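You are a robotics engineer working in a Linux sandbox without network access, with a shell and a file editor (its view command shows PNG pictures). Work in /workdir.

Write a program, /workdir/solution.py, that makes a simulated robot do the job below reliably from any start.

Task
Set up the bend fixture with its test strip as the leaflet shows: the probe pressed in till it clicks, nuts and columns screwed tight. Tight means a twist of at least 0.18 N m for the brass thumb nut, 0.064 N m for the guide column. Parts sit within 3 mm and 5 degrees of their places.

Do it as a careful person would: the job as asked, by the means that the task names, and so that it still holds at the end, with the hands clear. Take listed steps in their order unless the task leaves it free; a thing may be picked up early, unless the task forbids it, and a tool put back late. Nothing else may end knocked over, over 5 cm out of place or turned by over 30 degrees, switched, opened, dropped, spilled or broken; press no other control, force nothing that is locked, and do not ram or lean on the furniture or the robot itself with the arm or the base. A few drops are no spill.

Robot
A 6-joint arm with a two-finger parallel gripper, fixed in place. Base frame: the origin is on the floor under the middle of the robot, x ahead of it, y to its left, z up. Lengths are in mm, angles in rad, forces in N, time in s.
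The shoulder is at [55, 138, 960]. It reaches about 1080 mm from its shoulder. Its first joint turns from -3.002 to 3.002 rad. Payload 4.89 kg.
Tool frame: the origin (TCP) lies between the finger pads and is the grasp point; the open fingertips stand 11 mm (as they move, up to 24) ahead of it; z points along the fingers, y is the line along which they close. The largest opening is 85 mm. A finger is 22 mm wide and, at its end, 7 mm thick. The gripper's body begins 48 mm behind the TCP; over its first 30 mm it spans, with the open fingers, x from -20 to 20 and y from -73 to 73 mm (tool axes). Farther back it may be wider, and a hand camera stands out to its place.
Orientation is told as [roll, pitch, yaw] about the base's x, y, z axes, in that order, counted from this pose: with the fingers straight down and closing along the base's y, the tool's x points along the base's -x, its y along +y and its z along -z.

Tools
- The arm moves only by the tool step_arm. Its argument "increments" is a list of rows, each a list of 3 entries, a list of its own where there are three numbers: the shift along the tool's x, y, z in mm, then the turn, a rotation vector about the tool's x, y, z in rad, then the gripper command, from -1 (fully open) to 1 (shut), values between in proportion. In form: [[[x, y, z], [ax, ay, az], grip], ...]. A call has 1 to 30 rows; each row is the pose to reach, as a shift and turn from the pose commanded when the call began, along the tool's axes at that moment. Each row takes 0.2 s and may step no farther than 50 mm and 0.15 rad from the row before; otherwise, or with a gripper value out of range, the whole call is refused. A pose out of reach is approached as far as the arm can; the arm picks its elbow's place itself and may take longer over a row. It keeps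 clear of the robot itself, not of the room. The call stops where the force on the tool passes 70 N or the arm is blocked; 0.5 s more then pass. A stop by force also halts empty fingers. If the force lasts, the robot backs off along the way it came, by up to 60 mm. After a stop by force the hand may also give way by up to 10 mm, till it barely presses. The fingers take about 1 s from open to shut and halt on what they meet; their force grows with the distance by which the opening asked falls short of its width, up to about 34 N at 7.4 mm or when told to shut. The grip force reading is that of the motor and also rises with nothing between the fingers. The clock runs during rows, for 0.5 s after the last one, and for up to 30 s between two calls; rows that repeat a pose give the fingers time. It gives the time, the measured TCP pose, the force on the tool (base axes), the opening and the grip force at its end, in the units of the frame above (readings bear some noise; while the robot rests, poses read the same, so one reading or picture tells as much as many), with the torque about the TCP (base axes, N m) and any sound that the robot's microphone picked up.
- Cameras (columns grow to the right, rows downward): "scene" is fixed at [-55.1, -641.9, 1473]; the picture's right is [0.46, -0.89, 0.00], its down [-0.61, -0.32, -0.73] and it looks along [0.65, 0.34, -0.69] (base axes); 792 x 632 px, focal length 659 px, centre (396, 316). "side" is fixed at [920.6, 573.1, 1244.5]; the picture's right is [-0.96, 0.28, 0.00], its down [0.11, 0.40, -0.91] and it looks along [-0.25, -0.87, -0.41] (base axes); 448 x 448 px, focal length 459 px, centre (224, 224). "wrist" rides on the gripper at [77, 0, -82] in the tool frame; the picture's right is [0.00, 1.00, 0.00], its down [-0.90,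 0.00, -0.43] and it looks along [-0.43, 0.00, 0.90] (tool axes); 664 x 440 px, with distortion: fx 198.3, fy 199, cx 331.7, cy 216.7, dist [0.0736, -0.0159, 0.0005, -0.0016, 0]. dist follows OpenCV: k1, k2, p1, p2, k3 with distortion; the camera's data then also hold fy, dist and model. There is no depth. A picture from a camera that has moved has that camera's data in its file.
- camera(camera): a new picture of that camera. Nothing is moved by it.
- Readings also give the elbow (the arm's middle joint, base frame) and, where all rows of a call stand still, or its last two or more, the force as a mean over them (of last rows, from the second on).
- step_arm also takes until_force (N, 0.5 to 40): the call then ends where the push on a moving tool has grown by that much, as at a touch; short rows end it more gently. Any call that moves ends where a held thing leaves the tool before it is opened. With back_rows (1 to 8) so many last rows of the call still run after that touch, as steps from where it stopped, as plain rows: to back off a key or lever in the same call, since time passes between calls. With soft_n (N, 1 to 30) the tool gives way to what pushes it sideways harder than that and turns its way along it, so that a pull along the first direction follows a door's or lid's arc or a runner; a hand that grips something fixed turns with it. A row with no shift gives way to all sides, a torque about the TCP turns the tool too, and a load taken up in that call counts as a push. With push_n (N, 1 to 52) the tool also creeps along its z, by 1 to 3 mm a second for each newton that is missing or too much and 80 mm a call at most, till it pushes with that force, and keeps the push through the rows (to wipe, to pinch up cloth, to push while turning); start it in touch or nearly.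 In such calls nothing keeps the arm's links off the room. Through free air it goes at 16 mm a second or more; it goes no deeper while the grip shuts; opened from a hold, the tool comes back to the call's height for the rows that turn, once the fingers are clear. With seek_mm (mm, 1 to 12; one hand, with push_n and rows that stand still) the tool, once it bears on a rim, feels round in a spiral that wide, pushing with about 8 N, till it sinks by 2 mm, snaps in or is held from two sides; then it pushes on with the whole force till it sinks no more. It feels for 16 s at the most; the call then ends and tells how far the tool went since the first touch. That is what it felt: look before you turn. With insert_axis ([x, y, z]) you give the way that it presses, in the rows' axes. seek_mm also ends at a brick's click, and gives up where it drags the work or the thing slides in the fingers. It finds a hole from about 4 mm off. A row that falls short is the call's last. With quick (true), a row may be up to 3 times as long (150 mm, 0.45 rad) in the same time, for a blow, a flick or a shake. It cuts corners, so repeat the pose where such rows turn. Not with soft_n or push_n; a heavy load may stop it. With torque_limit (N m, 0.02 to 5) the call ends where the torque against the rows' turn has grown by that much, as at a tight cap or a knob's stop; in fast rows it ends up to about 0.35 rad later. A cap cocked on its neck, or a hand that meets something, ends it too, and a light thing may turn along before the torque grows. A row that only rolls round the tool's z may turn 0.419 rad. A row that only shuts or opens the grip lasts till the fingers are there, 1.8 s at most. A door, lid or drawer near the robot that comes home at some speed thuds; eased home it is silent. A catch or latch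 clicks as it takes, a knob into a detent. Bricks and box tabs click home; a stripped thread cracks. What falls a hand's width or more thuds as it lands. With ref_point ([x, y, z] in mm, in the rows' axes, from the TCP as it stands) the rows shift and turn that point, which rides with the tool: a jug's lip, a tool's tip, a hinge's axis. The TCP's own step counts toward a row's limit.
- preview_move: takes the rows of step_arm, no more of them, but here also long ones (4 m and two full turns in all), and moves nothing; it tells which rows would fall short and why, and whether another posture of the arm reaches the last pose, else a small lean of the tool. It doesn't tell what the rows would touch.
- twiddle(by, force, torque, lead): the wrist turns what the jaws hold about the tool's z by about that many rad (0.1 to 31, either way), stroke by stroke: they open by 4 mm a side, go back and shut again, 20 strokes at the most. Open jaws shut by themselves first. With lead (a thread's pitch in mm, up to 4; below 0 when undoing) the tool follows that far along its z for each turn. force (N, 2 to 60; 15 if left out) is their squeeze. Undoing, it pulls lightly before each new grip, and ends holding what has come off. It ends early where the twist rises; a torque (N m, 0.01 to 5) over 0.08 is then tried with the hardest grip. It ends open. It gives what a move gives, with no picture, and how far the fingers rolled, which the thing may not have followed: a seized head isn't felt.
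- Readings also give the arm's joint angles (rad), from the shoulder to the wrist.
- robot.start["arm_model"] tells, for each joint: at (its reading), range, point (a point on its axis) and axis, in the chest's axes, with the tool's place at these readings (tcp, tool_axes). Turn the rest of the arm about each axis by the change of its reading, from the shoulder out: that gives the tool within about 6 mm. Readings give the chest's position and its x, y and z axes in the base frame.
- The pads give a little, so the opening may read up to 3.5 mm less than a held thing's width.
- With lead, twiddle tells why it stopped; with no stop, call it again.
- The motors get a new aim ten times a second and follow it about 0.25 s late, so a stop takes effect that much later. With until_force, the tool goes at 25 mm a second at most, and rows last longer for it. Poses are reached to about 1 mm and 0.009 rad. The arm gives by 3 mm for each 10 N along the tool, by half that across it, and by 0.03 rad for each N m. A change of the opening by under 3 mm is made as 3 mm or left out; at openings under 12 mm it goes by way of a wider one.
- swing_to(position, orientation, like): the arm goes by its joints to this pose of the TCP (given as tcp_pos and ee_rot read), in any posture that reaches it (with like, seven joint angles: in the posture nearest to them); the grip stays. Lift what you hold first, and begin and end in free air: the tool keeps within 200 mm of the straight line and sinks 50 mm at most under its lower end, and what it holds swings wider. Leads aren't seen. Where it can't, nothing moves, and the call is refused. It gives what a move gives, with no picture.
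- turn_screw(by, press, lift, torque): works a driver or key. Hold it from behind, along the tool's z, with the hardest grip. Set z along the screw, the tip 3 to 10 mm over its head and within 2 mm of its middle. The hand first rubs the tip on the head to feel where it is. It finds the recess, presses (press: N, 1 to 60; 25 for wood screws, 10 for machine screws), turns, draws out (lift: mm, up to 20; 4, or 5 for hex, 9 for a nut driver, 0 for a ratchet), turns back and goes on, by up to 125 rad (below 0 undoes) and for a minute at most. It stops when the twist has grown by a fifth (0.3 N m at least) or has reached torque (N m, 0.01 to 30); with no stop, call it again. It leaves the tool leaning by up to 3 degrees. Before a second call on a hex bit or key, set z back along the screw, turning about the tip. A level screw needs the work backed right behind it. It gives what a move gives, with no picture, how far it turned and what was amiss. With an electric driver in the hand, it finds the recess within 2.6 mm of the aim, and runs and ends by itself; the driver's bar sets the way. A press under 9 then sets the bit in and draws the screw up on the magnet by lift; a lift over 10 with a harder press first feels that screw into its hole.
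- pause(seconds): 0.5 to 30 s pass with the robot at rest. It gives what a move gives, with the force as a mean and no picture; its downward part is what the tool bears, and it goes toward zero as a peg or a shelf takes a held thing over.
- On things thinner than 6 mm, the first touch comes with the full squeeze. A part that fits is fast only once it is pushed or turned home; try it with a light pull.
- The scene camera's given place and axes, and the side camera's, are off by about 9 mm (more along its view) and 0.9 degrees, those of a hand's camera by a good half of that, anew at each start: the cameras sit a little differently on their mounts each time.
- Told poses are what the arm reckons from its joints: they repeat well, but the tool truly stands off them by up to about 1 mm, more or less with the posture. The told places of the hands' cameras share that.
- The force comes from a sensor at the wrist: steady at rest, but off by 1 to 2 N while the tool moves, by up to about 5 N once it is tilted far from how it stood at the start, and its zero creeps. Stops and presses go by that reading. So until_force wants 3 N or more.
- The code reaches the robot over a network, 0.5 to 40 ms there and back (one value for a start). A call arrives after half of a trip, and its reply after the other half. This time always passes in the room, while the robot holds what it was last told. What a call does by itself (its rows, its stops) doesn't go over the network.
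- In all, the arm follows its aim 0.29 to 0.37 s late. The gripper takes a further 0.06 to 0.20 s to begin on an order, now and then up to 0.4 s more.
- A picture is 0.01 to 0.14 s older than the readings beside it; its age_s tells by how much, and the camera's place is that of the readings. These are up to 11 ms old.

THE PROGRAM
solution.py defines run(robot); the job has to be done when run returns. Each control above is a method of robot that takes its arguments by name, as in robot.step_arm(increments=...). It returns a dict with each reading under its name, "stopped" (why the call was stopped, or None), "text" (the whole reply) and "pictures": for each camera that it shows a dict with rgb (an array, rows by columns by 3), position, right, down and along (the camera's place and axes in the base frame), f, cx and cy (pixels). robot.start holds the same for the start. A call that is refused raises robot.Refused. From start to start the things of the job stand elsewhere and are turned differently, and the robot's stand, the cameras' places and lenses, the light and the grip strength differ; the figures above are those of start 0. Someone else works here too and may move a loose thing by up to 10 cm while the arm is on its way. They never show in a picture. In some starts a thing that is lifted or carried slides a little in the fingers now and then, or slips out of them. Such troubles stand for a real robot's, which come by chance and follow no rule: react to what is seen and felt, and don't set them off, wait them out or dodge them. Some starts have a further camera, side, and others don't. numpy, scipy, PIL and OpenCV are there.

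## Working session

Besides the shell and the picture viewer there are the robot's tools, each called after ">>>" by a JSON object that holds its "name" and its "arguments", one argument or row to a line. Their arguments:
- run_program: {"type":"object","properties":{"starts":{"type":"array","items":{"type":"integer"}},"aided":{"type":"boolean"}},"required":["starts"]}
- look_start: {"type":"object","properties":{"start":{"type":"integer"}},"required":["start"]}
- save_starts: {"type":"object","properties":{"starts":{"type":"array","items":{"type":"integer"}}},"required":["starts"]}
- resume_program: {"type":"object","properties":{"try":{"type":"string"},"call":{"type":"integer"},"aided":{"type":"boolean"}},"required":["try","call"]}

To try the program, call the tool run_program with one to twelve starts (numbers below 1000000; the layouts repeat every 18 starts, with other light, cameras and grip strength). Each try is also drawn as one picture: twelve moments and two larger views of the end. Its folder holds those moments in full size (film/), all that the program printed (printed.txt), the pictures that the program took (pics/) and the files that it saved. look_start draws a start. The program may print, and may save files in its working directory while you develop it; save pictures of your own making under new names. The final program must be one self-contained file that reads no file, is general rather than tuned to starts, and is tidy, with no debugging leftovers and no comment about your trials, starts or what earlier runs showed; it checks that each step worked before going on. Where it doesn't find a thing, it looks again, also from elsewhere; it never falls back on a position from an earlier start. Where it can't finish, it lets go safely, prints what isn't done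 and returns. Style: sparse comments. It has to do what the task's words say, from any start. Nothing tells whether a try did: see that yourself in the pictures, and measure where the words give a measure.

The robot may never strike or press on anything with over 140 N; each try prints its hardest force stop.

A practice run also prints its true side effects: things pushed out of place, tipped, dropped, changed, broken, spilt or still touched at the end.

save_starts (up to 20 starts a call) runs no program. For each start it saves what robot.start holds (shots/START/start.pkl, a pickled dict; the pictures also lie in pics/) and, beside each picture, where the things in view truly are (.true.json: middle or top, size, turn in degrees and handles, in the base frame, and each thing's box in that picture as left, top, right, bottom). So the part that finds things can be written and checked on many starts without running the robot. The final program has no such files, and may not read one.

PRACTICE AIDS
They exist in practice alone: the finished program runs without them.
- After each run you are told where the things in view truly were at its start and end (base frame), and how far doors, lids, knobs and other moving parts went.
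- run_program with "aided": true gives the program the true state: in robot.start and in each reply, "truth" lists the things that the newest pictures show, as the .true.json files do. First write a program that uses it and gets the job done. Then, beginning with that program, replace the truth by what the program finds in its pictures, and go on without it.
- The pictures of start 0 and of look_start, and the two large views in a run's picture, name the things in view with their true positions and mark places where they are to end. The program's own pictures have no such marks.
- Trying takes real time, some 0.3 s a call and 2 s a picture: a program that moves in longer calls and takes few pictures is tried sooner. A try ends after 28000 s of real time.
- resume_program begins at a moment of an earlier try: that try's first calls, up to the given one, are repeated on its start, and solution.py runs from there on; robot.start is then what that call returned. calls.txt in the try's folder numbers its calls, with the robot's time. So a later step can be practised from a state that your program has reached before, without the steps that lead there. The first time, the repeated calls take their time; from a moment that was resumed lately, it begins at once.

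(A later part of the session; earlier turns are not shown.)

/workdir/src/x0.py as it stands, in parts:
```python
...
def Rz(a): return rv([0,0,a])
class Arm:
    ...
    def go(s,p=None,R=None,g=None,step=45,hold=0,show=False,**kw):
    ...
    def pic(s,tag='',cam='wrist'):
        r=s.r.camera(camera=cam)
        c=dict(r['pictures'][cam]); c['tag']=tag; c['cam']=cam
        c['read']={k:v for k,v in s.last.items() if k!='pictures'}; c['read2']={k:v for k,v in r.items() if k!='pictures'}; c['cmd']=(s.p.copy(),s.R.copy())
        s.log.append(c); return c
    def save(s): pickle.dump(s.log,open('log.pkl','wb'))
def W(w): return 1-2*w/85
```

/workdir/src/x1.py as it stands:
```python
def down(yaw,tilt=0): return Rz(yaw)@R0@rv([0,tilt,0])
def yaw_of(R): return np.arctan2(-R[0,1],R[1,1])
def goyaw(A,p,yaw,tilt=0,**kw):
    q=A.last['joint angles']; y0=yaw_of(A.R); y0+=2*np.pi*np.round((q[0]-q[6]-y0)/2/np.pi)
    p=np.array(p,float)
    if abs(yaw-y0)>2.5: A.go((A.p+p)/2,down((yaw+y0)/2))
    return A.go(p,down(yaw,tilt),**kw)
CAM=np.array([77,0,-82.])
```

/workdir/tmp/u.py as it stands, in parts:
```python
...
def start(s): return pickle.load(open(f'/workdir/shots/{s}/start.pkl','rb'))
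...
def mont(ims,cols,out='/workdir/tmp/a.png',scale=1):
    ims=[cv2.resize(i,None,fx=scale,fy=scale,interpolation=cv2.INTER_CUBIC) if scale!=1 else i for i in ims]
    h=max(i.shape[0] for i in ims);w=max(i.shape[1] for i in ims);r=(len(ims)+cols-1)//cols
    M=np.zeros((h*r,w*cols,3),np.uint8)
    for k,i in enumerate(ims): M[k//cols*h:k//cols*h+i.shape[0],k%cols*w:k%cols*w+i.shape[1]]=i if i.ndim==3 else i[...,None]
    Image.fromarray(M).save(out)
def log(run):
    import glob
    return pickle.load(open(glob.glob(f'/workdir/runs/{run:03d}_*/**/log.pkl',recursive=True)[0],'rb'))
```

View /workdir/tmp/a.png

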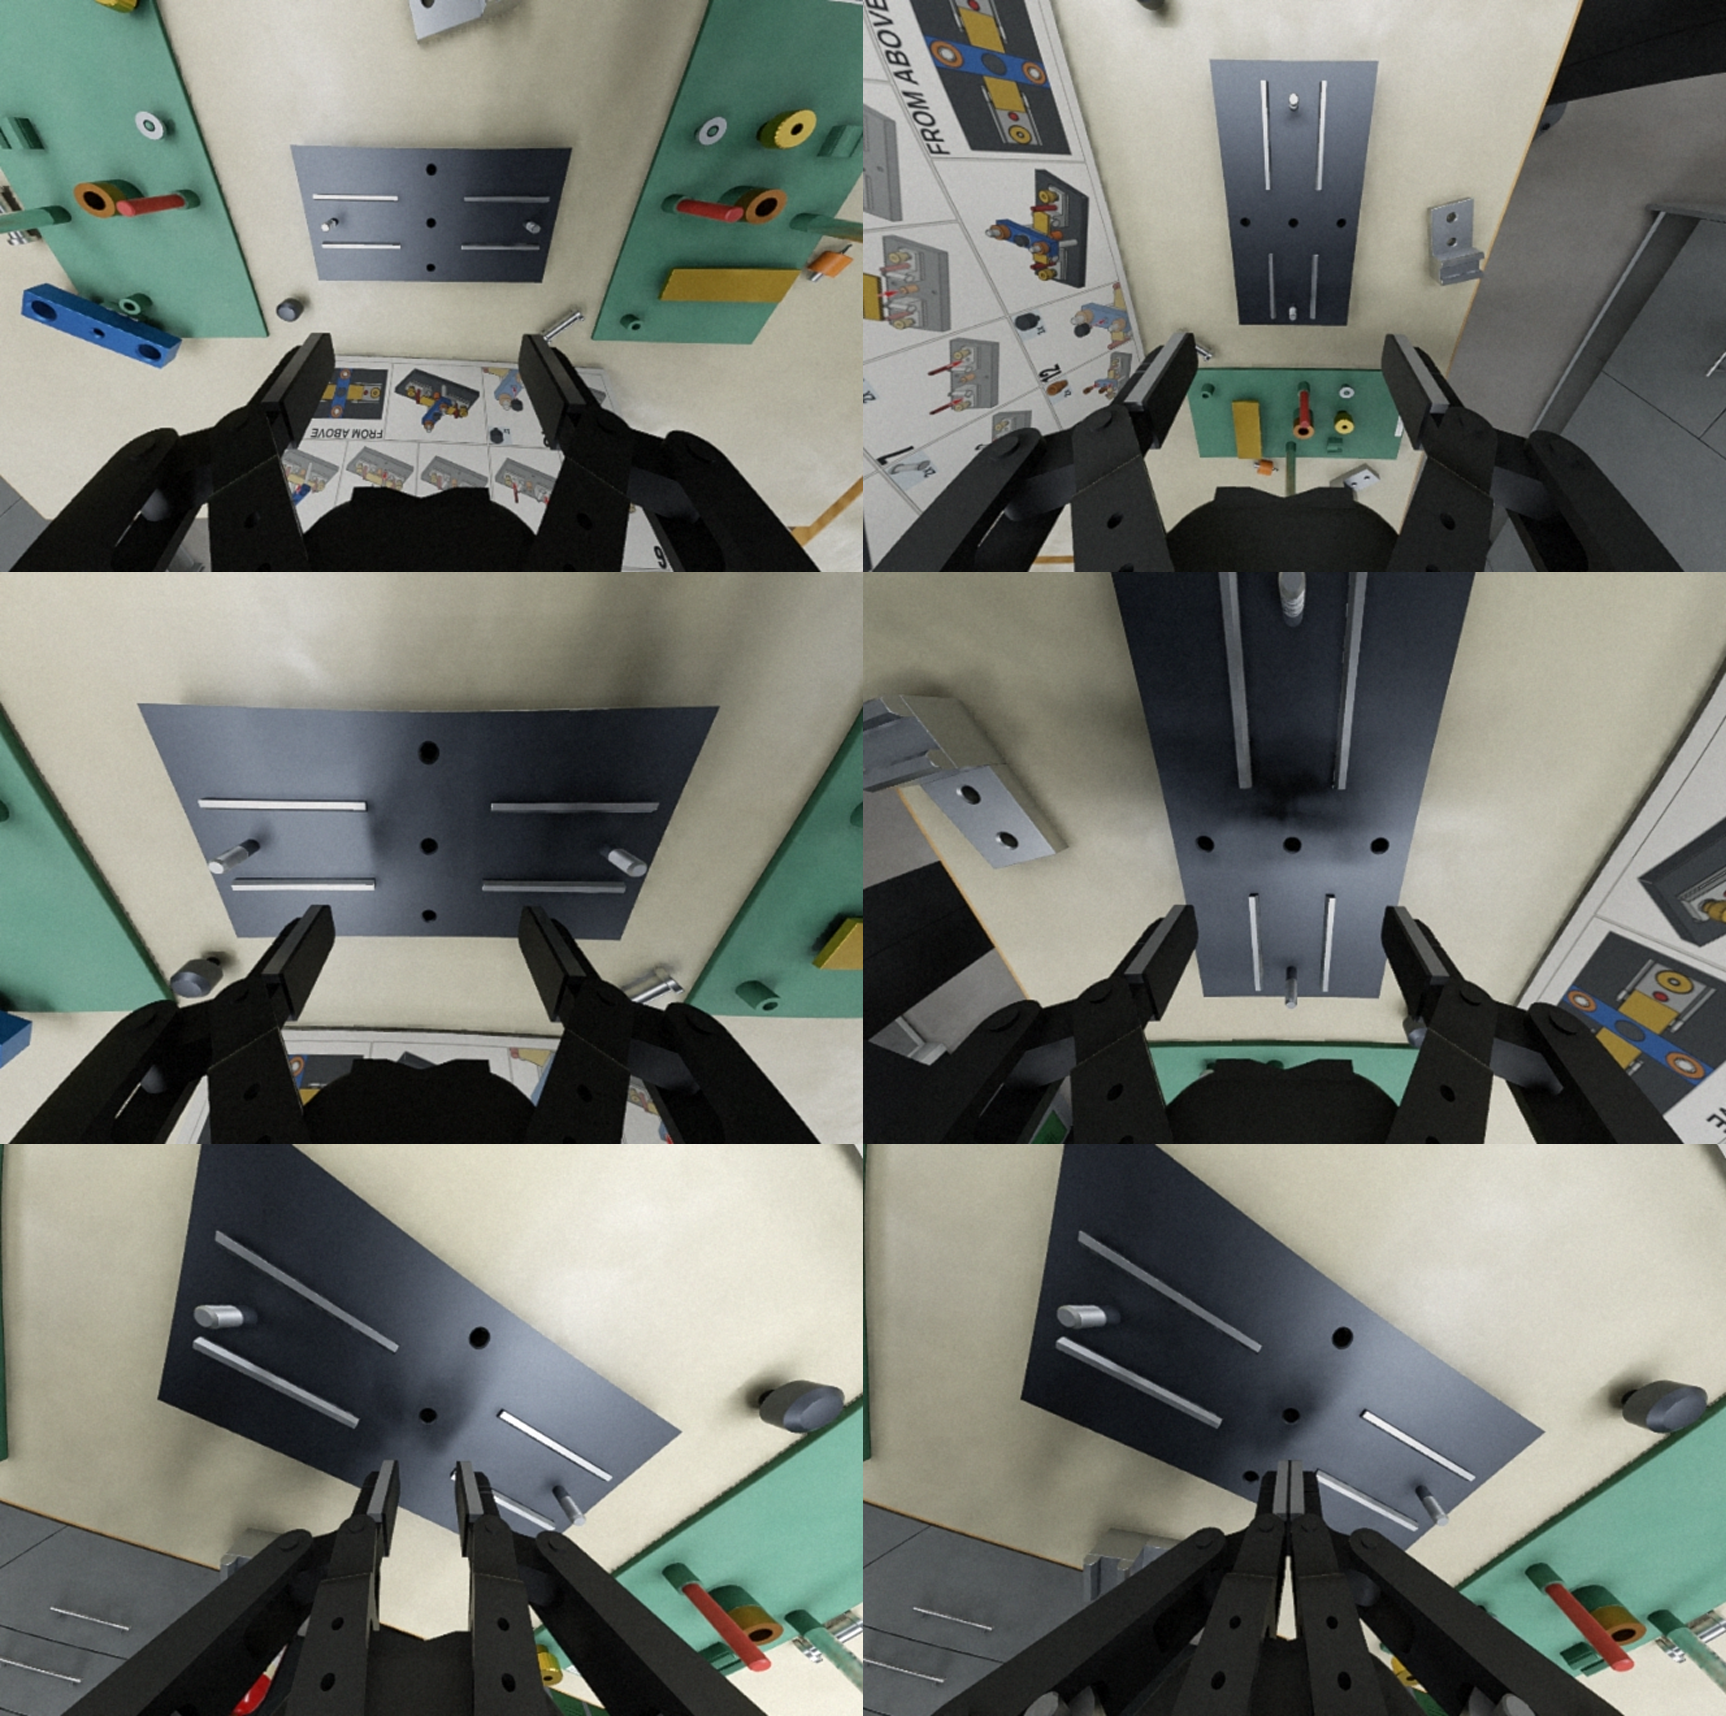

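```bash
cd /workdir; cat >> tmp/u.py <<'E'
def proj(c,P):
    P=np.atleast_2d(P)-c['position']; X=P@np.array([c['right'],c['down'],c['along']]).T
    K=np.array([[c['f'],0,c['cx']],[0,c.get('fy',c['f']),c['cy']],[0,0,1]])
    return cv2.projectPoints(X.astype(float),np.zeros(3),np.zeros(3),K,np.array(c.get('dist',np.zeros(5)),float))[0][:,0]
def crop(im,u,v,r):
    return cv2.getRectSubPix(im,(2*r,2*r),(int(u)-.5,int(v)-.5))
E
python3 -c "
import sys; sys.path.insert(0,'tmp')
from u import *
from scipy.spatial.transform import Rotation as Rot
L=log(3)
a=np.arctan2(.4305,.9026)
Rc=np.array([[0,1,0],[-np.cos(a),0,-np.sin(a)],[-np.sin(a),0,np.cos(a)]]).T
for c in L[:10]+L[17::2]:
    R=np.array([c['right'],c['down'],c['along']]).T@Rc.T
    print(c['tag'],(c['position']-c['read']['tcp_pos']-R@[77,0,-82]).round(2),end='; ')
pts={'block':(486,-108,755),'roller':(799,-221,749),'pad':(548,-438,752),'head':(421,-588,761),'probe':(918,20,750),'nut':(745,18,756),'washer':(368,-359,755)}
ims=[]
for c in L:
    if c['tag'] in pts:
        u,v=proj(c,pts[c['tag']])[0]; r={'block':66,'head':80,'roller':44}.get(c['tag'],33)
        ims.append(cv2.resize(crop(c['rgb'],u,v,r),(264,264),interpolation=cv2.INTER_CUBIC))
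mont([ims[j*4+i] for i in range(4) for j in range(7)],7)
"
```

```text
bed [-0.9  -0.72  0.28]; bed [-0.76 -1.07  0.22]; bed [-0.96 -0.62 -0.04]; bed [-0.81 -0.95  0.23]; bed [-0.97 -0.66  0.13]; bed [-0.73 -0.86  0.23]; bed [-0.68 -0.79  0.39]; bed [-0.47 -0.76  0.06]; bed [-0.7  -0.78 -0.14]; bed [-0.82 -0.81 -0.01]; block [-0.72 -0.49  0.1 ]; block [-0.77 -0.61  0.37]; roller [-0.87 -0.85 -0.04]; roller [-0.77 -1.01 -0.09]; pad [-1.08 -0.87 -0.21]; pad [-0.97 -0.97 -0.03]; head [-0.83 -0.71  0.36]; head [-0.98 -1.05 -0.05]; probe [-0.81 -0.86 -0.21]; probe [-0.74 -0.78  0.29]; nut [-1.   -0.52  0.23]; nut [-0.72 -0.94  0.04]; washer [-1.02 -0.98  0.32]; washer [-0.99 -0.92  0.27]; 
```

View /workdir/tmp/a.png

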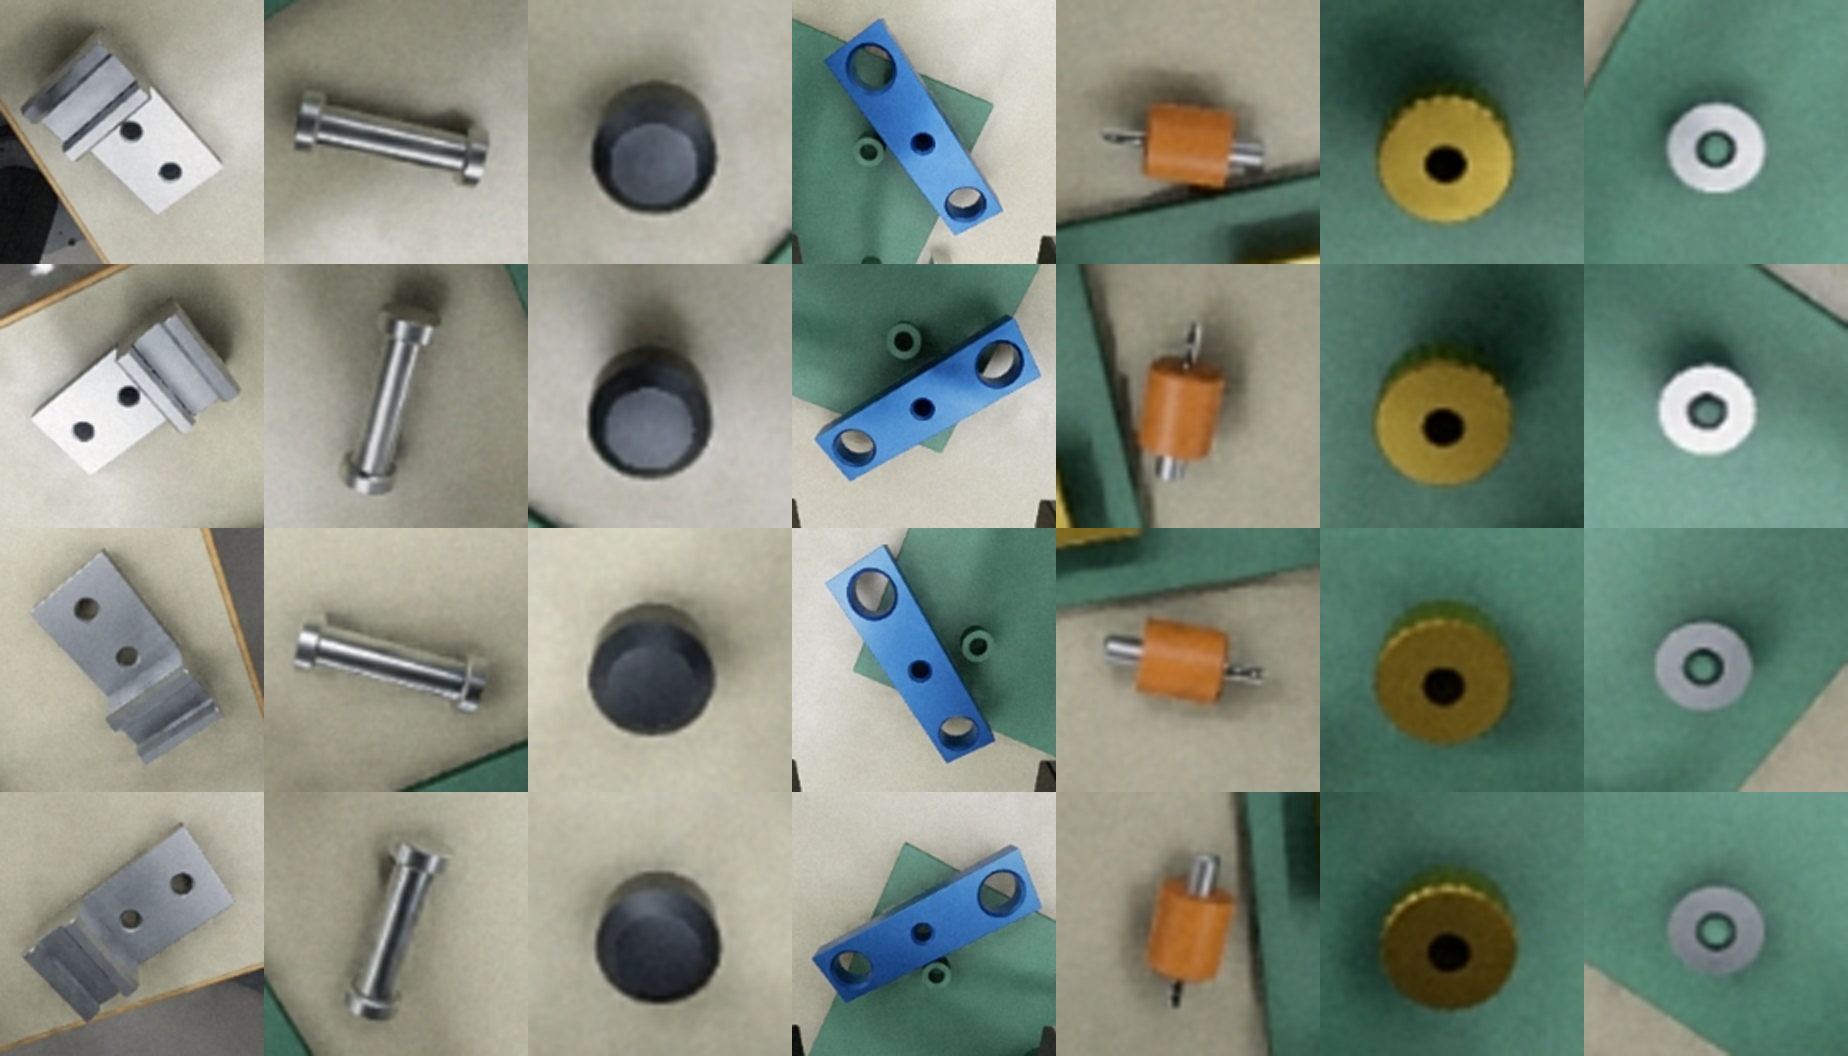

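```bash
cd /workdir; cat > tmp/cal.py <<'E'
import sys; sys.path.insert(0,'/workdir/tmp')
from u import *
from scipy.spatial.transform import Rotation as Rot
from scipy.optimize import least_squares
from scipy.ndimage import map_coordinates
def rv(v): return Rot.from_rotvec(v).as_matrix()
def camp(c,m):
    R=np.array([c['right'],c['down'],c['along']]).T; R=Rot.from_matrix(R).as_matrix()
    return c['position']+R@m[:3],R@rv(m[3:6])
def pr(c,m,P):
    p,R=camp(c,m); X=(P-p)@R; x,y=X[:,0]/X[:,2],X[:,1]/X[:,2]; r2=x*x+y*y
    k1,k2,p1,p2,_=c['dist']; df,dx,dy,dk=m[6:10] if len(m)>6 else (0,0,0,0)
    g=1+(k1+dk)*r2+k2*r2*r2
    uv=np.c_[(x*g+2*p1*x*y+p2*(r2+2*x*x))*c['f']*(1+df)+c['cx']+dx,(y*g+p1*(r2+2*y*y)+2*p2*x*y)*c['fy']*(1+df)+c['cy']+dy]
    uv[(r2>3.5)|(X[:,2]<5)]=-99
    return uv
def seg(a,b,n):
    a,b=np.array(a,float),np.array(b,float);t=(np.arange(n)+.5)/n
    return a+np.outer(t,b-a),np.tile((b-a)/np.linalg.norm(b-a),(n,1))
def circ(c,r,n):
    a=np.arange(n)*2*np.pi/n
    return np.array(c)+r*np.c_[np.cos(a),np.sin(a),0*a],np.c_[-np.sin(a),np.cos(a),0*a]
def cat(E): return np.vstack([e[0] for e in E]),np.vstack([e[1] for e in E])
def find(c,uv,n,rng,gam=1):
    s=np.arange(-rng-1,rng+1.01,.25); Q=(uv[:,None]+n[:,None]*s[None,:,None]).astype(np.float32)
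    im=(c['rgb'].astype(np.float32)/255)**gam*255
    I=cv2.remap(im,Q[...,0],Q[...,1],cv2.INTER_CUBIC)
    G=np.linalg.norm(I[:,4:]-I[:,:-4],axis=2); s=s[2:-2]
    k=G[:,1:-1].argmax(1)+1; i=np.arange(len(k)); a,b,d=G[i,k-1],G[i,k],G[i,k+1]
    off=s[k]+.25*np.clip(.5*(a-d)/(a-2*b+d-1e-9),-1,1)
    ok=(b>10)&(uv[:,0]>8)&(uv[:,0]<655)&(uv[:,1]>8)&((uv[:,1]<250)|((abs(uv[:,0]-330)<60)&(uv[:,1]<360)))
    return uv+n*off[:,None],ok
def bedm(g):
    L,Wd,hy,r0,r1=g
    C=[(-L,-Wd,0),(L,-Wd,0),(L,Wd,0),(-L,Wd,0)]
    return cat([seg(C[i],C[(i+1)%4],30) for i in range(4)]+[circ((0,0,0),r0,20),circ((0,hy,0),r1,20),circ((0,-hy,0),r1,20)])
def calib(V,xy,free,gam=1,verbose=True):
    x=np.r_[np.zeros(10),xy,756,0,0,np.radians(-135),125,66,48,4.3,4.3]
    def uvs(x,c,d=0):
        P,T=bedm(x[16:]);R=Rot.from_euler('xyz',x[13:16]).as_matrix()
        return pr(c,x[:10],(P+d*T)@R.T+x[10:13])
    for it,rng in enumerate((10,6,3,2,2,1.5)):
        O=[]
        for c in V:
            uv=uvs(x,c);t=uvs(x,c,.1)-uv;n=np.c_[-t[:,1],t[:,0]];n/=np.linalg.norm(n,axis=1)[:,None]+1e-9
            q,ok=find(c,uv,n,rng,gam)
            if it<2: ok[120:]=False
            O.append((q,n,ok))
        fr=[0,1,2,3,4,5,10,11,12,15]+(free if it>1 else [])
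        def res(y):
            z=x.copy();z[fr]=y
            return np.concatenate([((uvs(z,c)-q)*n).sum(1)[ok] for c,(q,n,ok) in zip(V,O)])
        r=least_squares(res,x[fr],loss='cauchy',f_scale=max(.2,rng/8),x_scale='jac'); x[fr]=r.x
    if verbose: print('mount',x[:3].round(2),np.degrees(x[3:6]).round(3),'intr',x[6:10].round(4),'bed',x[10:13].round(2),np.degrees(x[13:16]).round(3),x[16:].round(2),'mad',np.median(abs(r.fun)).round(3))
    return x
if __name__=='__main__':
    np.set_printoptions(suppress=True)
    L=log(3);V=L[:10]
    for gam in (1,2.2):
      calib(V,(590,-244),[18,19,20],gam)
      calib(V,(590,-244),[13,14,16,17,18,19,20],gam)
      calib(V,(590,-244),[6,7,8,9,13,14,16,17,18,19,20],gam)
    calib(V[:5],(590,-244),[18,19,20])
    calib(V[5:],(590,-244),[18,19,20])
E
python3 tmp/cal.py
```

```text
mount [21.99 -2.96 12.46] [ 0.104 -8.662 17.827] intr [0. 0. 0. 0.] bed [ 589.57 -244.7   745.42] [   0.       0.    -155.153] [125.    66.    49.     4.9    4.83] mad 0.184
mount [16.89  4.92 -7.82] [ 0.079 -6.399 13.004] intr [0. 0. 0. 0.] bed [ 589.57 -244.7   767.75] [  -0.049    0.022 -149.833] [124.54  65.75  48.81   4.88   4.83] mad 0.154
mount [ 23.41  14.73 -23.18] [ 0.18  -9.467 19.244] intr [ 0.0012 -0.5674 -0.2765 -0.0002] bed [ 589.53 -244.8   785.46] [  -0.043    0.009 -156.748] [124.69  65.87  48.86   4.87   4.81] mad 0.152
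mount [ 22.06  15.15 -25.55] [ 0.084 -8.723 17.954] intr [0. 0. 0. 0.] bed [ 589.55 -244.75  787.79] [   0.     0.  -155.3] [125.    66.    49.01   5.3    5.23] mad 0.152
mount [ 21.43  15.05 -25.66] [ 0.086 -8.451 17.364] intr [0. 0. 0. 0.] bed [ 589.5  -244.78  788.1 ] [  -0.051    0.064 -154.655] [124.75  65.94  48.92   5.29   5.23] mad 0.142
mount [ 26.62  20.23 -31.49] [  0.227 -10.951  22.506] intr [ 0.0012 -0.4933 -0.4949 -0.0005] bed [ 589.44 -244.84  795.23] [  -0.042    0.066 -160.345] [124.94  66.07  49.     5.29   5.23] mad 0.128
mount [  11.92   54.98 -116.04] [ 0.076 -4.314  8.574] intr [0. 0. 0. 0.] bed [ 589.47 -244.85  886.01] [   0.       0.    -144.957] [125.    66.    49.06   4.79   4.74] mad 0.115
mount [ 35.43  34.4  -47.56] [  0.247 -15.277  31.51 ] intr [0. 0. 0. 0.] bed [ 589.4  -244.98  815.63] [   0.       0.    -170.334] [125.    66.    49.09   5.06   5.03] mad 0.178
```

```bash
cd /workdir; cat src/x0.py src/x1.py > solution.py; cat >> solution.py <<'E'
def run(robot):
    A=Arm(robot)
    T=robot.start['truth']
    b=[t for t in T if 'bed' in t['name']][0]
    B=Rz(np.radians(b['yaw'])); o=np.array(b['centre'][:2]+[740.])
    y0=-np.pi/4
    goyaw(A,o+[0,0,230]-down(y0)[:,0]*20,y0,hold=1); A.pic('first')
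    for k,tx,ty in ((0,0,0),(-1.57,0,0),(-2.6,0,0),(-1.57,0,.4),(0,.45,0),(0,-.45,0),(1.57,0,-.4),(1.57,0,0),(2.6,0,0)):
        R=down(y0+k)@rv([tx,ty,0])
        if abs(yaw_of(R)-yaw_of(A.R))>2.8: A.go(None,down(y0+k/2))
        A.go(o+[0,0,18]-R@[10,0,85],R,hold=1); A.pic('cal')
    for w in (50,20,85):
        A.go(g=W(w)); A.pic(f'g{w}')
    for x in (0,-220,-440):
        goyaw(A,o+B@[x,-70,175],y0,hold=1); A.pic('sur')
    for x in (-440,-220,0,220,440):
        goyaw(A,o+B@[x,110,175],y0,hold=1); A.pic('sur')
    for x in (440,220):
        goyaw(A,o+B@[x,-70,175],y0,hold=1); A.pic('sur')
    A.save()
E
```

```text
(no output)
```

>>> {"name": "run_program", "arguments": {
  "starts": [0,1,2],
  "aided": true
}}

```text
start 0: the program ran to its end; ended at 57 s after 49 calls; force stops 0; side effects: none; picture: runs/004_start0/film.png
truly, at the start (base frame, mm): bend fixture bed middle [661.0, -315.0, 763.0], turned -135.0 degrees; support block middle [985.0, -219.0, 759.0], turned -110.0 degrees; thick washer middle [775.0, -75.0, 755.0], turned -141.0 degrees; support roller middle [850.0, -273.0, 749.0], turned -129.0 degrees; stop pin middle [813.0, -121.0, 778.0], turned -141.0 degrees; bronze bush middle [857.0, -84.0, 760.0], turned -141.0 degrees; support block middle [287.0, -445.0, 761.0], turned 60.0 degrees; thick washer middle [438.0, -430.0, 755.0], turned -135.0 degrees; support roller middle [309.0, -544.0, 752.0], turned 142.0 degrees; stop pin middle [481.0, -472.0, 778.0], turned -135.0 degrees; bronze bush middle [440.0, -513.0, 760.0], turned -135.0 degrees; brass test strip middle [929.0, -135.0, 756.0], turned -141.0 degrees; loading head middle [442.0, -674.0, 758.0], turned 49.0 degrees; load pad middle [607.0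, -541.0, 752.0], turned 158.0 degrees; deflection probe middle [1000.0, -60.0, 750.0], turned 35.0 degrees; brass thumb nut middle [818.0, -39.0, 756.0], turned -141.0 degrees
truly, at the end (base frame, mm): bend fixture bed middle [661.0, -315.0, 763.0], turned -135.0 degrees; support block middle [985.0, -219.0, 759.0], turned -110.0 degrees; thick washer middle [775.0, -75.0, 755.0], turned -141.0 degrees; support roller middle [850.0, -273.0, 749.0], turned -129.0 degrees; stop pin middle [813.0, -121.0, 778.0], turned -141.0 degrees; bronze bush middle [857.0, -84.0, 760.0], turned -141.0 degrees; support block middle [287.0, -445.0, 761.0], turned 60.0 degrees; thick washer middle [438.0, -430.0, 755.0], turned -135.0 degrees; support roller middle [309.0, -544.0, 752.0], turned 142.0 degrees; stop pin middle [481.0, -472.0, 778.0], turned -135.0 degrees; bronze bush middle [440.0, -513.0, 760.0], turned -135.0 degrees; brass test strip middle [929.0, -135.0, 756.0], turned -141.0 degrees; loading head middle [442.0, -674.0, 758.0], turned 49.0 degrees; load pad middle [607.0, -541.0, 752.0], turned 158.0 degrees; deflection probe middle [1000.0, -60.0, 750.0], turned 35.0 degrees; brass thumb nut middle [818.0, -39.0, 756.0], turned -141.0 degrees

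start 1: the program ran to its end; ended at 56 s after 49 calls; force stops 0; side effects: none; picture: runs/004_start1/film.png
truly, at the start (base frame, mm): bend fixture bed middle [661.0, -314.0, 763.0], turned -135.0 degrees; support block middle [734.0, -2.0, 761.0], turned 85.0 degrees; thick washer middle [776.0, -89.0, 755.0], turned -129.0 degrees; support roller middle [634.0, -130.0, 749.0], turned 89.0 degrees; stop pin middle [822.0, -127.0, 778.0], turned -129.0 degrees; bronze bush middle [859.0, -82.0, 760.0], turned -129.0 degrees; support block middle [545.0, -243.0, 755.0], turned -32.0 degrees; thick washer middle [438.0, -427.0, 755.0], turned -134.0 degrees; support roller middle [498.0, -339.0, 749.0], turned 141.0 degrees; stop pin middle [481.0, -469.0, 778.0], turned -134.0 degrees; bronze bush middle [440.0, -511.0, 760.0], turned -134.0 degrees; brass test strip middle [939.0, -117.0, 756.0], turned -129.0 degrees; loading head middle [312.0, -628.0, 755.0], turned -143.0 degrees; load pad middle [417.0, -690.0, 752.0], turned 144.0 degrees; deflection probe middle [907.0, -256.0, 750.0], turned -120.0 degrees; brass thumb nut middle [811.0, -45.0, 756.0], turned -129.0 degrees
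truly, at the end (base frame, mm): bend fixture bed middle [661.0, -314.0, 763.0], turned -135.0 degrees; support block middle [734.0, -2.0, 761.0], turned 85.0 degrees; thick washer middle [776.0, -89.0, 755.0], turned -129.0 degrees; support roller middle [634.0, -130.0, 749.0], turned 89.0 degrees; stop pin middle [822.0, -127.0, 778.0], turned -129.0 degrees; bronze bush middle [859.0, -82.0, 760.0], turned -129.0 degrees; support block middle [545.0, -243.0, 755.0], turned -32.0 degrees; thick washer middle [438.0, -427.0, 755.0], turned -134.0 degrees; support roller middle [498.0, -339.0, 749.0], turned 141.0 degrees; stop pin middle [481.0, -469.0, 778.0], turned -134.0 degrees; bronze bush middle [440.0, -511.0, 760.0], turned -134.0 degrees; brass test strip middle [939.0, -117.0, 756.0], turned -129.0 degrees; loading head middle [312.0, -628.0, 755.0], turned -143.0 degrees; load pad middle [417.0, -690.0, 752.0], turned 144.0 degrees; deflection probe middle [907.0, -256.0, 750.0], turned -120.0 degrees; brass thumb nut middle [811.0, -45.0, 756.0], turned -129.0 degrees

start 2: the program ran to its end; ended at 57 s after 49 calls; force stops 0; side effects: none; picture: runs/004_start2/film.png
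truly, at the start (base frame, mm): bend fixture bed middle [626.0, -209.0, 763.0], turned -135.0 degrees; support block middle [796.0, -136.0, 755.0], turned -36.0 degrees; thick washer middle [760.0, 27.0, 755.0], turned -135.0 degrees; support roller middle [602.0, -37.0, 749.0], turned -83.0 degrees; stop pin middle [802.0, -15.0, 778.0], turned -135.0 degrees; bronze bush middle [843.0, 26.0, 760.0], turned -135.0 degrees; support block middle [221.0, -494.0, 755.0], turned 167.0 degrees; thick washer middle [403.0, -324.0, 755.0], turned -135.0 degrees; support roller middle [313.0, -518.0, 749.0], turned 107.0 degrees; stop pin middle [445.0, -366.0, 778.0], turned -135.0 degrees; bronze bush middle [404.0, -407.0, 760.0], turned -135.0 degrees; brass test strip middle [919.0, -17.0, 756.0], turned -135.0 degrees; loading head middle [565.0, -450.0, 761.0], turned -55.0 degrees; load pad middle [512.0, -406.0, 758.0], turned 25.0 degrees; deflection probe middle [751.0, -224.0, 750.0], turned 132.0 degrees; brass thumb nut middle [799.0, 67.0, 756.0], turned -135.0 degrees
truly, at the end (base frame, mm): bend fixture bed middle [626.0, -209.0, 763.0], turned -135.0 degrees; support block middle [796.0, -136.0, 755.0], turned -36.0 degrees; thick washer middle [760.0, 27.0, 755.0], turned -135.0 degrees; support roller middle [602.0, -37.0, 749.0], turned -83.0 degrees; stop pin middle [802.0, -15.0, 778.0], turned -135.0 degrees; bronze bush middle [843.0, 26.0, 760.0], turned -135.0 degrees; support block middle [221.0, -494.0, 755.0], turned 167.0 degrees; thick washer middle [403.0, -324.0, 755.0], turned -135.0 degrees; support roller middle [313.0, -518.0, 749.0], turned 107.0 degrees; stop pin middle [445.0, -366.0, 778.0], turned -135.0 degrees; bronze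 bush middle [404.0, -407.0, 760.0], turned -135.0 degrees; brass test strip middle [919.0, -17.0, 756.0], turned -135.0 degrees; loading head middle [565.0, -450.0, 761.0], turned -55.0 degrees; load pad middle [512.0, -406.0, 758.0], turned 25.0 degrees; deflection probe middle [751.0, -224.0, 750.0], turned 132.0 degrees; brass thumb nut middle [799.0, 67.0, 756.0], turned -135.0 degrees
```

```bash
ls /workdir/runs; df -h /workdir | tail -1
```

```text
002_start6
003_start6
004_start0
004_start1
004_start2
/dev/vda        252G  1.7G   80G   2% /
```

```bash
cd /workdir; cat >> tmp/u.py <<'E'
def logs(run,s):
    return pickle.load(open(f'/workdir/runs/{run:03d}_start{s}/log.pkl','rb'))
E
cat > tmp/c2.py <<'E'
from cal import *
np.set_printoptions(suppress=True,linewidth=200)
for s in range(3):
    L=logs(4,s)
    for c in L: c['cx']-=.5;c['cy']-=.5
    V=[c for c in L if c['tag'] in('cal','first')]
    b=[t for t in L[0]['read2']['truth'] if 'bed' in t['name']][0]
    print(b['centre'])
    calib(V,b['centre'][:2],[18,19,20],2.2)
    calib(V,b['centre'][:2],[6,7,8,13,14,16,17,18,19,20],2.2)
    print(set(t['name'] for c in L for t in c['read2']['truth']),[t for c in L for t in c['read2']['truth'] if 'column' in t['name']][:1])
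mont([c['rgb'] for c in logs(4,1) if c['tag']=='sur'][:9],3)
E
python3 tmp/c2.py
```

```text
[661.0, -315.0, 763.0]
mount [0.37 1.36 6.16] [0.019 0.155 0.059] intr [0. 0. 0. 0.] bed [ 661.25 -315.32  760.81] [   0.       0.    -134.861] [125.    66.    48.99   5.24   5.14] mad 0.175
mount [0.56 1.45 5.93] [-0.034  0.22   0.06 ] intr [0.0018 0.5379 0.2897 0.    ] bed [ 661.12 -315.44  760.86] [  -0.027    0.131 -134.861] [124.88  65.96  48.94   5.28   5.16] mad 0.14
{'loading head', 'deflection probe', 'bronze bush', 'thick washer', 'support roller', 'support block', 'brass test strip', 'brass thumb nut', 'load pad', 'bend fixture bed', 'stop pin'} []
[661.0, -314.0, 763.0]
mount [-0.55  2.7  -4.62] [-0.573  0.156  0.072] intr [0. 0. 0. 0.] bed [ 659.53 -314.2   760.59] [   0.       0.    -134.978] [125.    66.    49.04   5.3    5.23] mad 0.142
mount [-0.5   2.65 -5.15] [-0.562  0.11   0.137] intr [ 0.0008 -0.0977 -0.1653  0.    ] bed [ 659.57 -314.18  760.69] [  -0.016   -0.026 -135.044] [125.19  66.17  49.13   5.32   5.25] mad 0.131
{'loading head', 'deflection probe', 'bronze bush', 'thick washer', 'support roller', 'support block', 'brass test strip', 'brass thumb nut', 'load pad', 'bend fixture bed', 'stop pin'} []
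[626.0, -209.0, 763.0]
mount [ 1.51 -0.81 -4.87] [ 0.192  0.244 -0.145] intr [0. 0. 0. 0.] bed [ 624.86 -209.53  761.38] [   0.       0.    -135.256] [125.    66.    48.94   5.14   5.09] mad 0.163
mount [ 1.58 -0.83 -5.23] [ 0.205  0.266 -0.13 ] intr [ 0.0002  0.1914 -0.1346  0.    ] bed [ 624.84 -209.47  761.42] [   0.127   -0.031 -135.279] [125.19  66.16  48.99   5.12   5.09] mad 0.152
{'loading head', 'deflection probe', 'bronze bush', 'thick washer', 'support roller', 'support block', 'brass test strip', 'brass thumb nut', 'load pad', 'bend fixture bed', 'stop pin'} []
```

View /workdir/tmp/a.png

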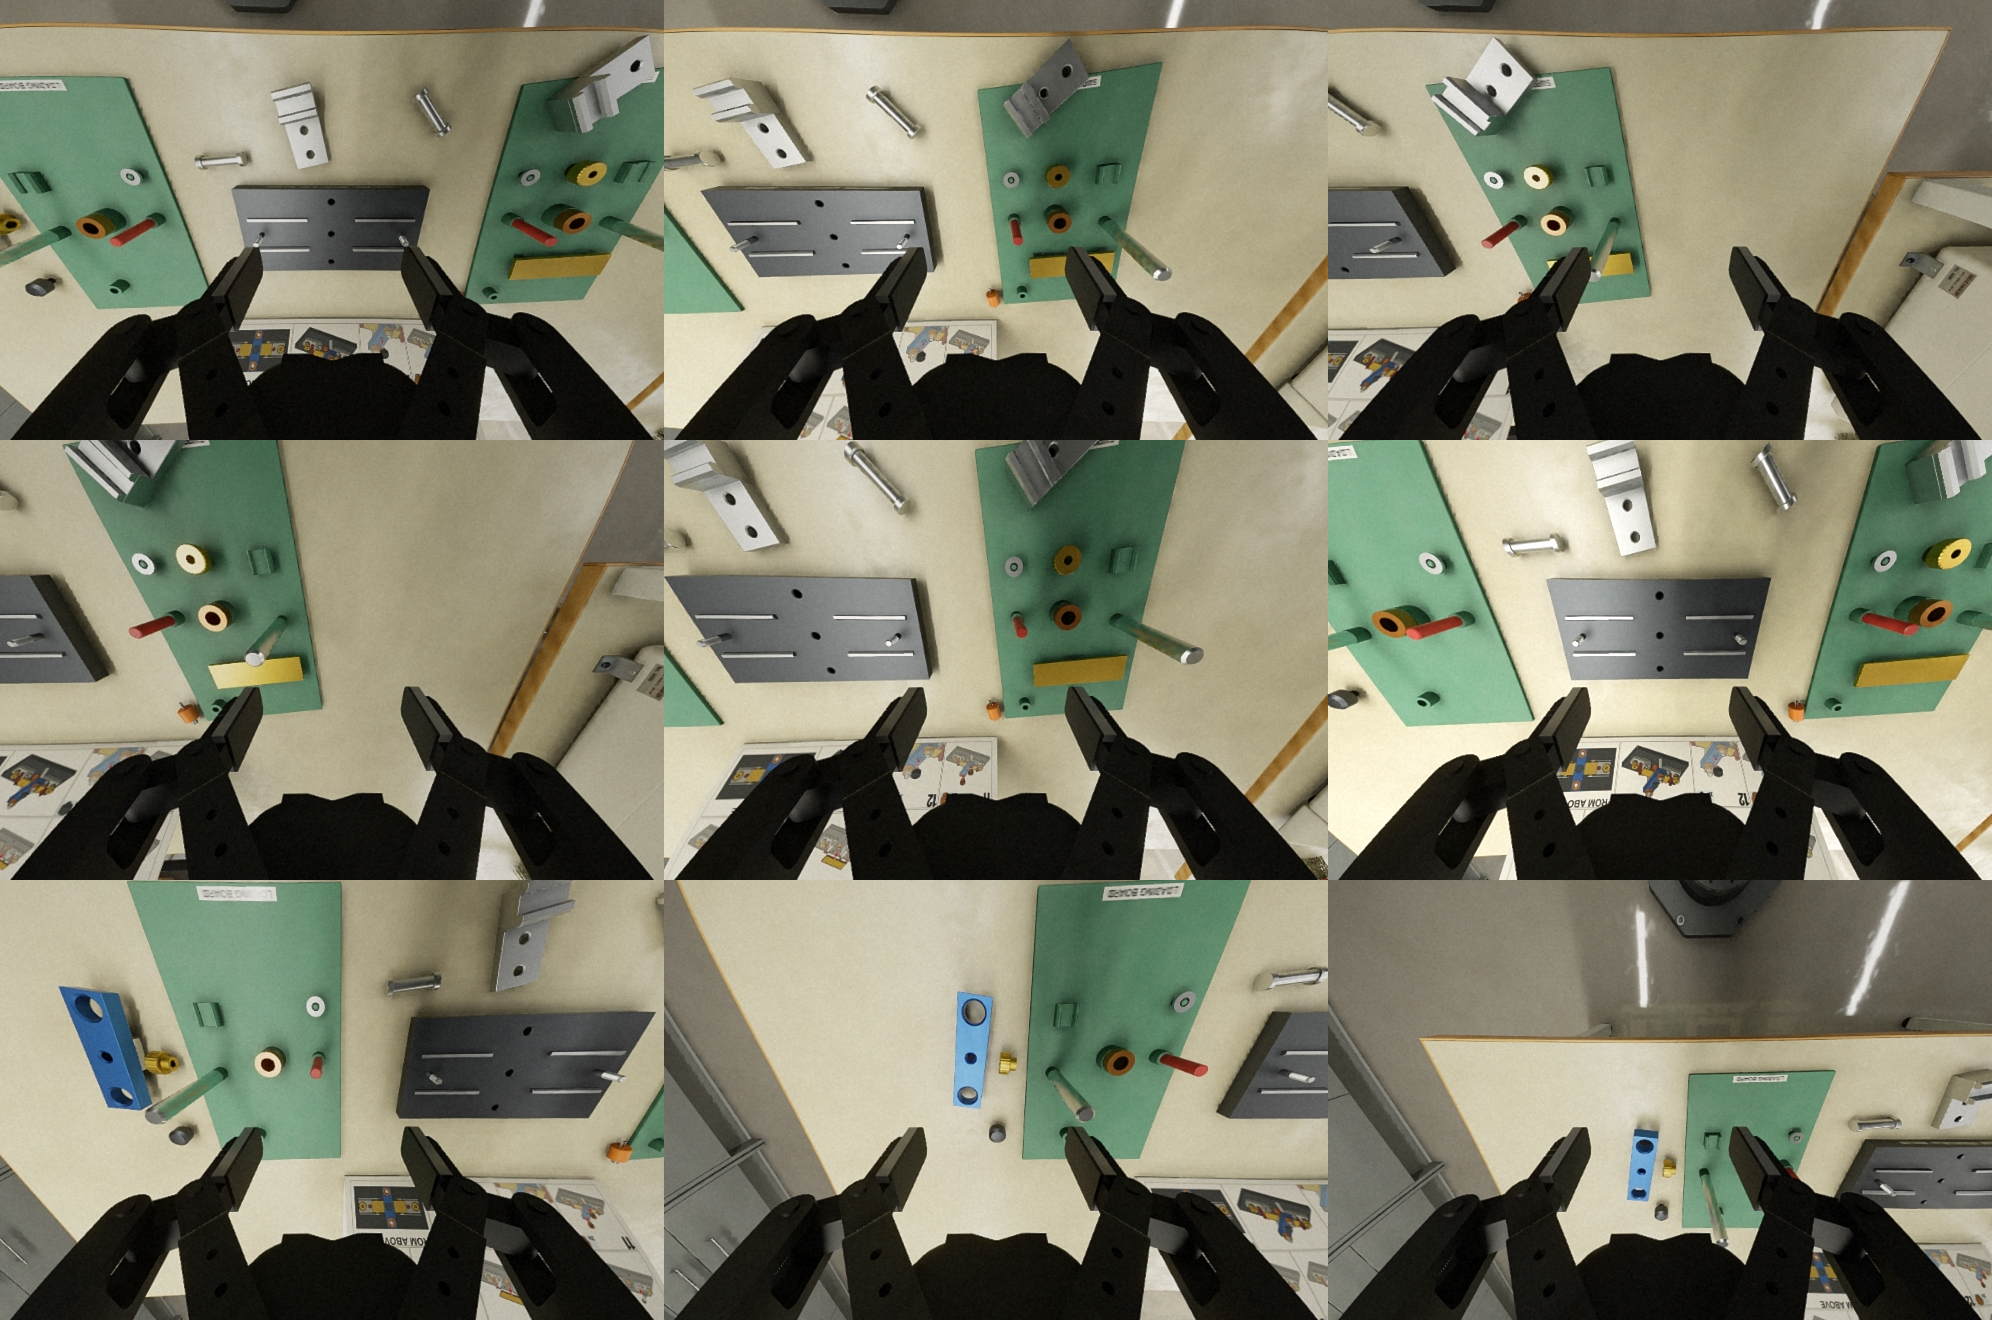

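```bash
cd /workdir; sed -i 's/\[x,-70,175\]/[x,-80,175]/; s/\[x,110,175\]/[x,150,175]/' solution.py
```

```text
(no output)
```

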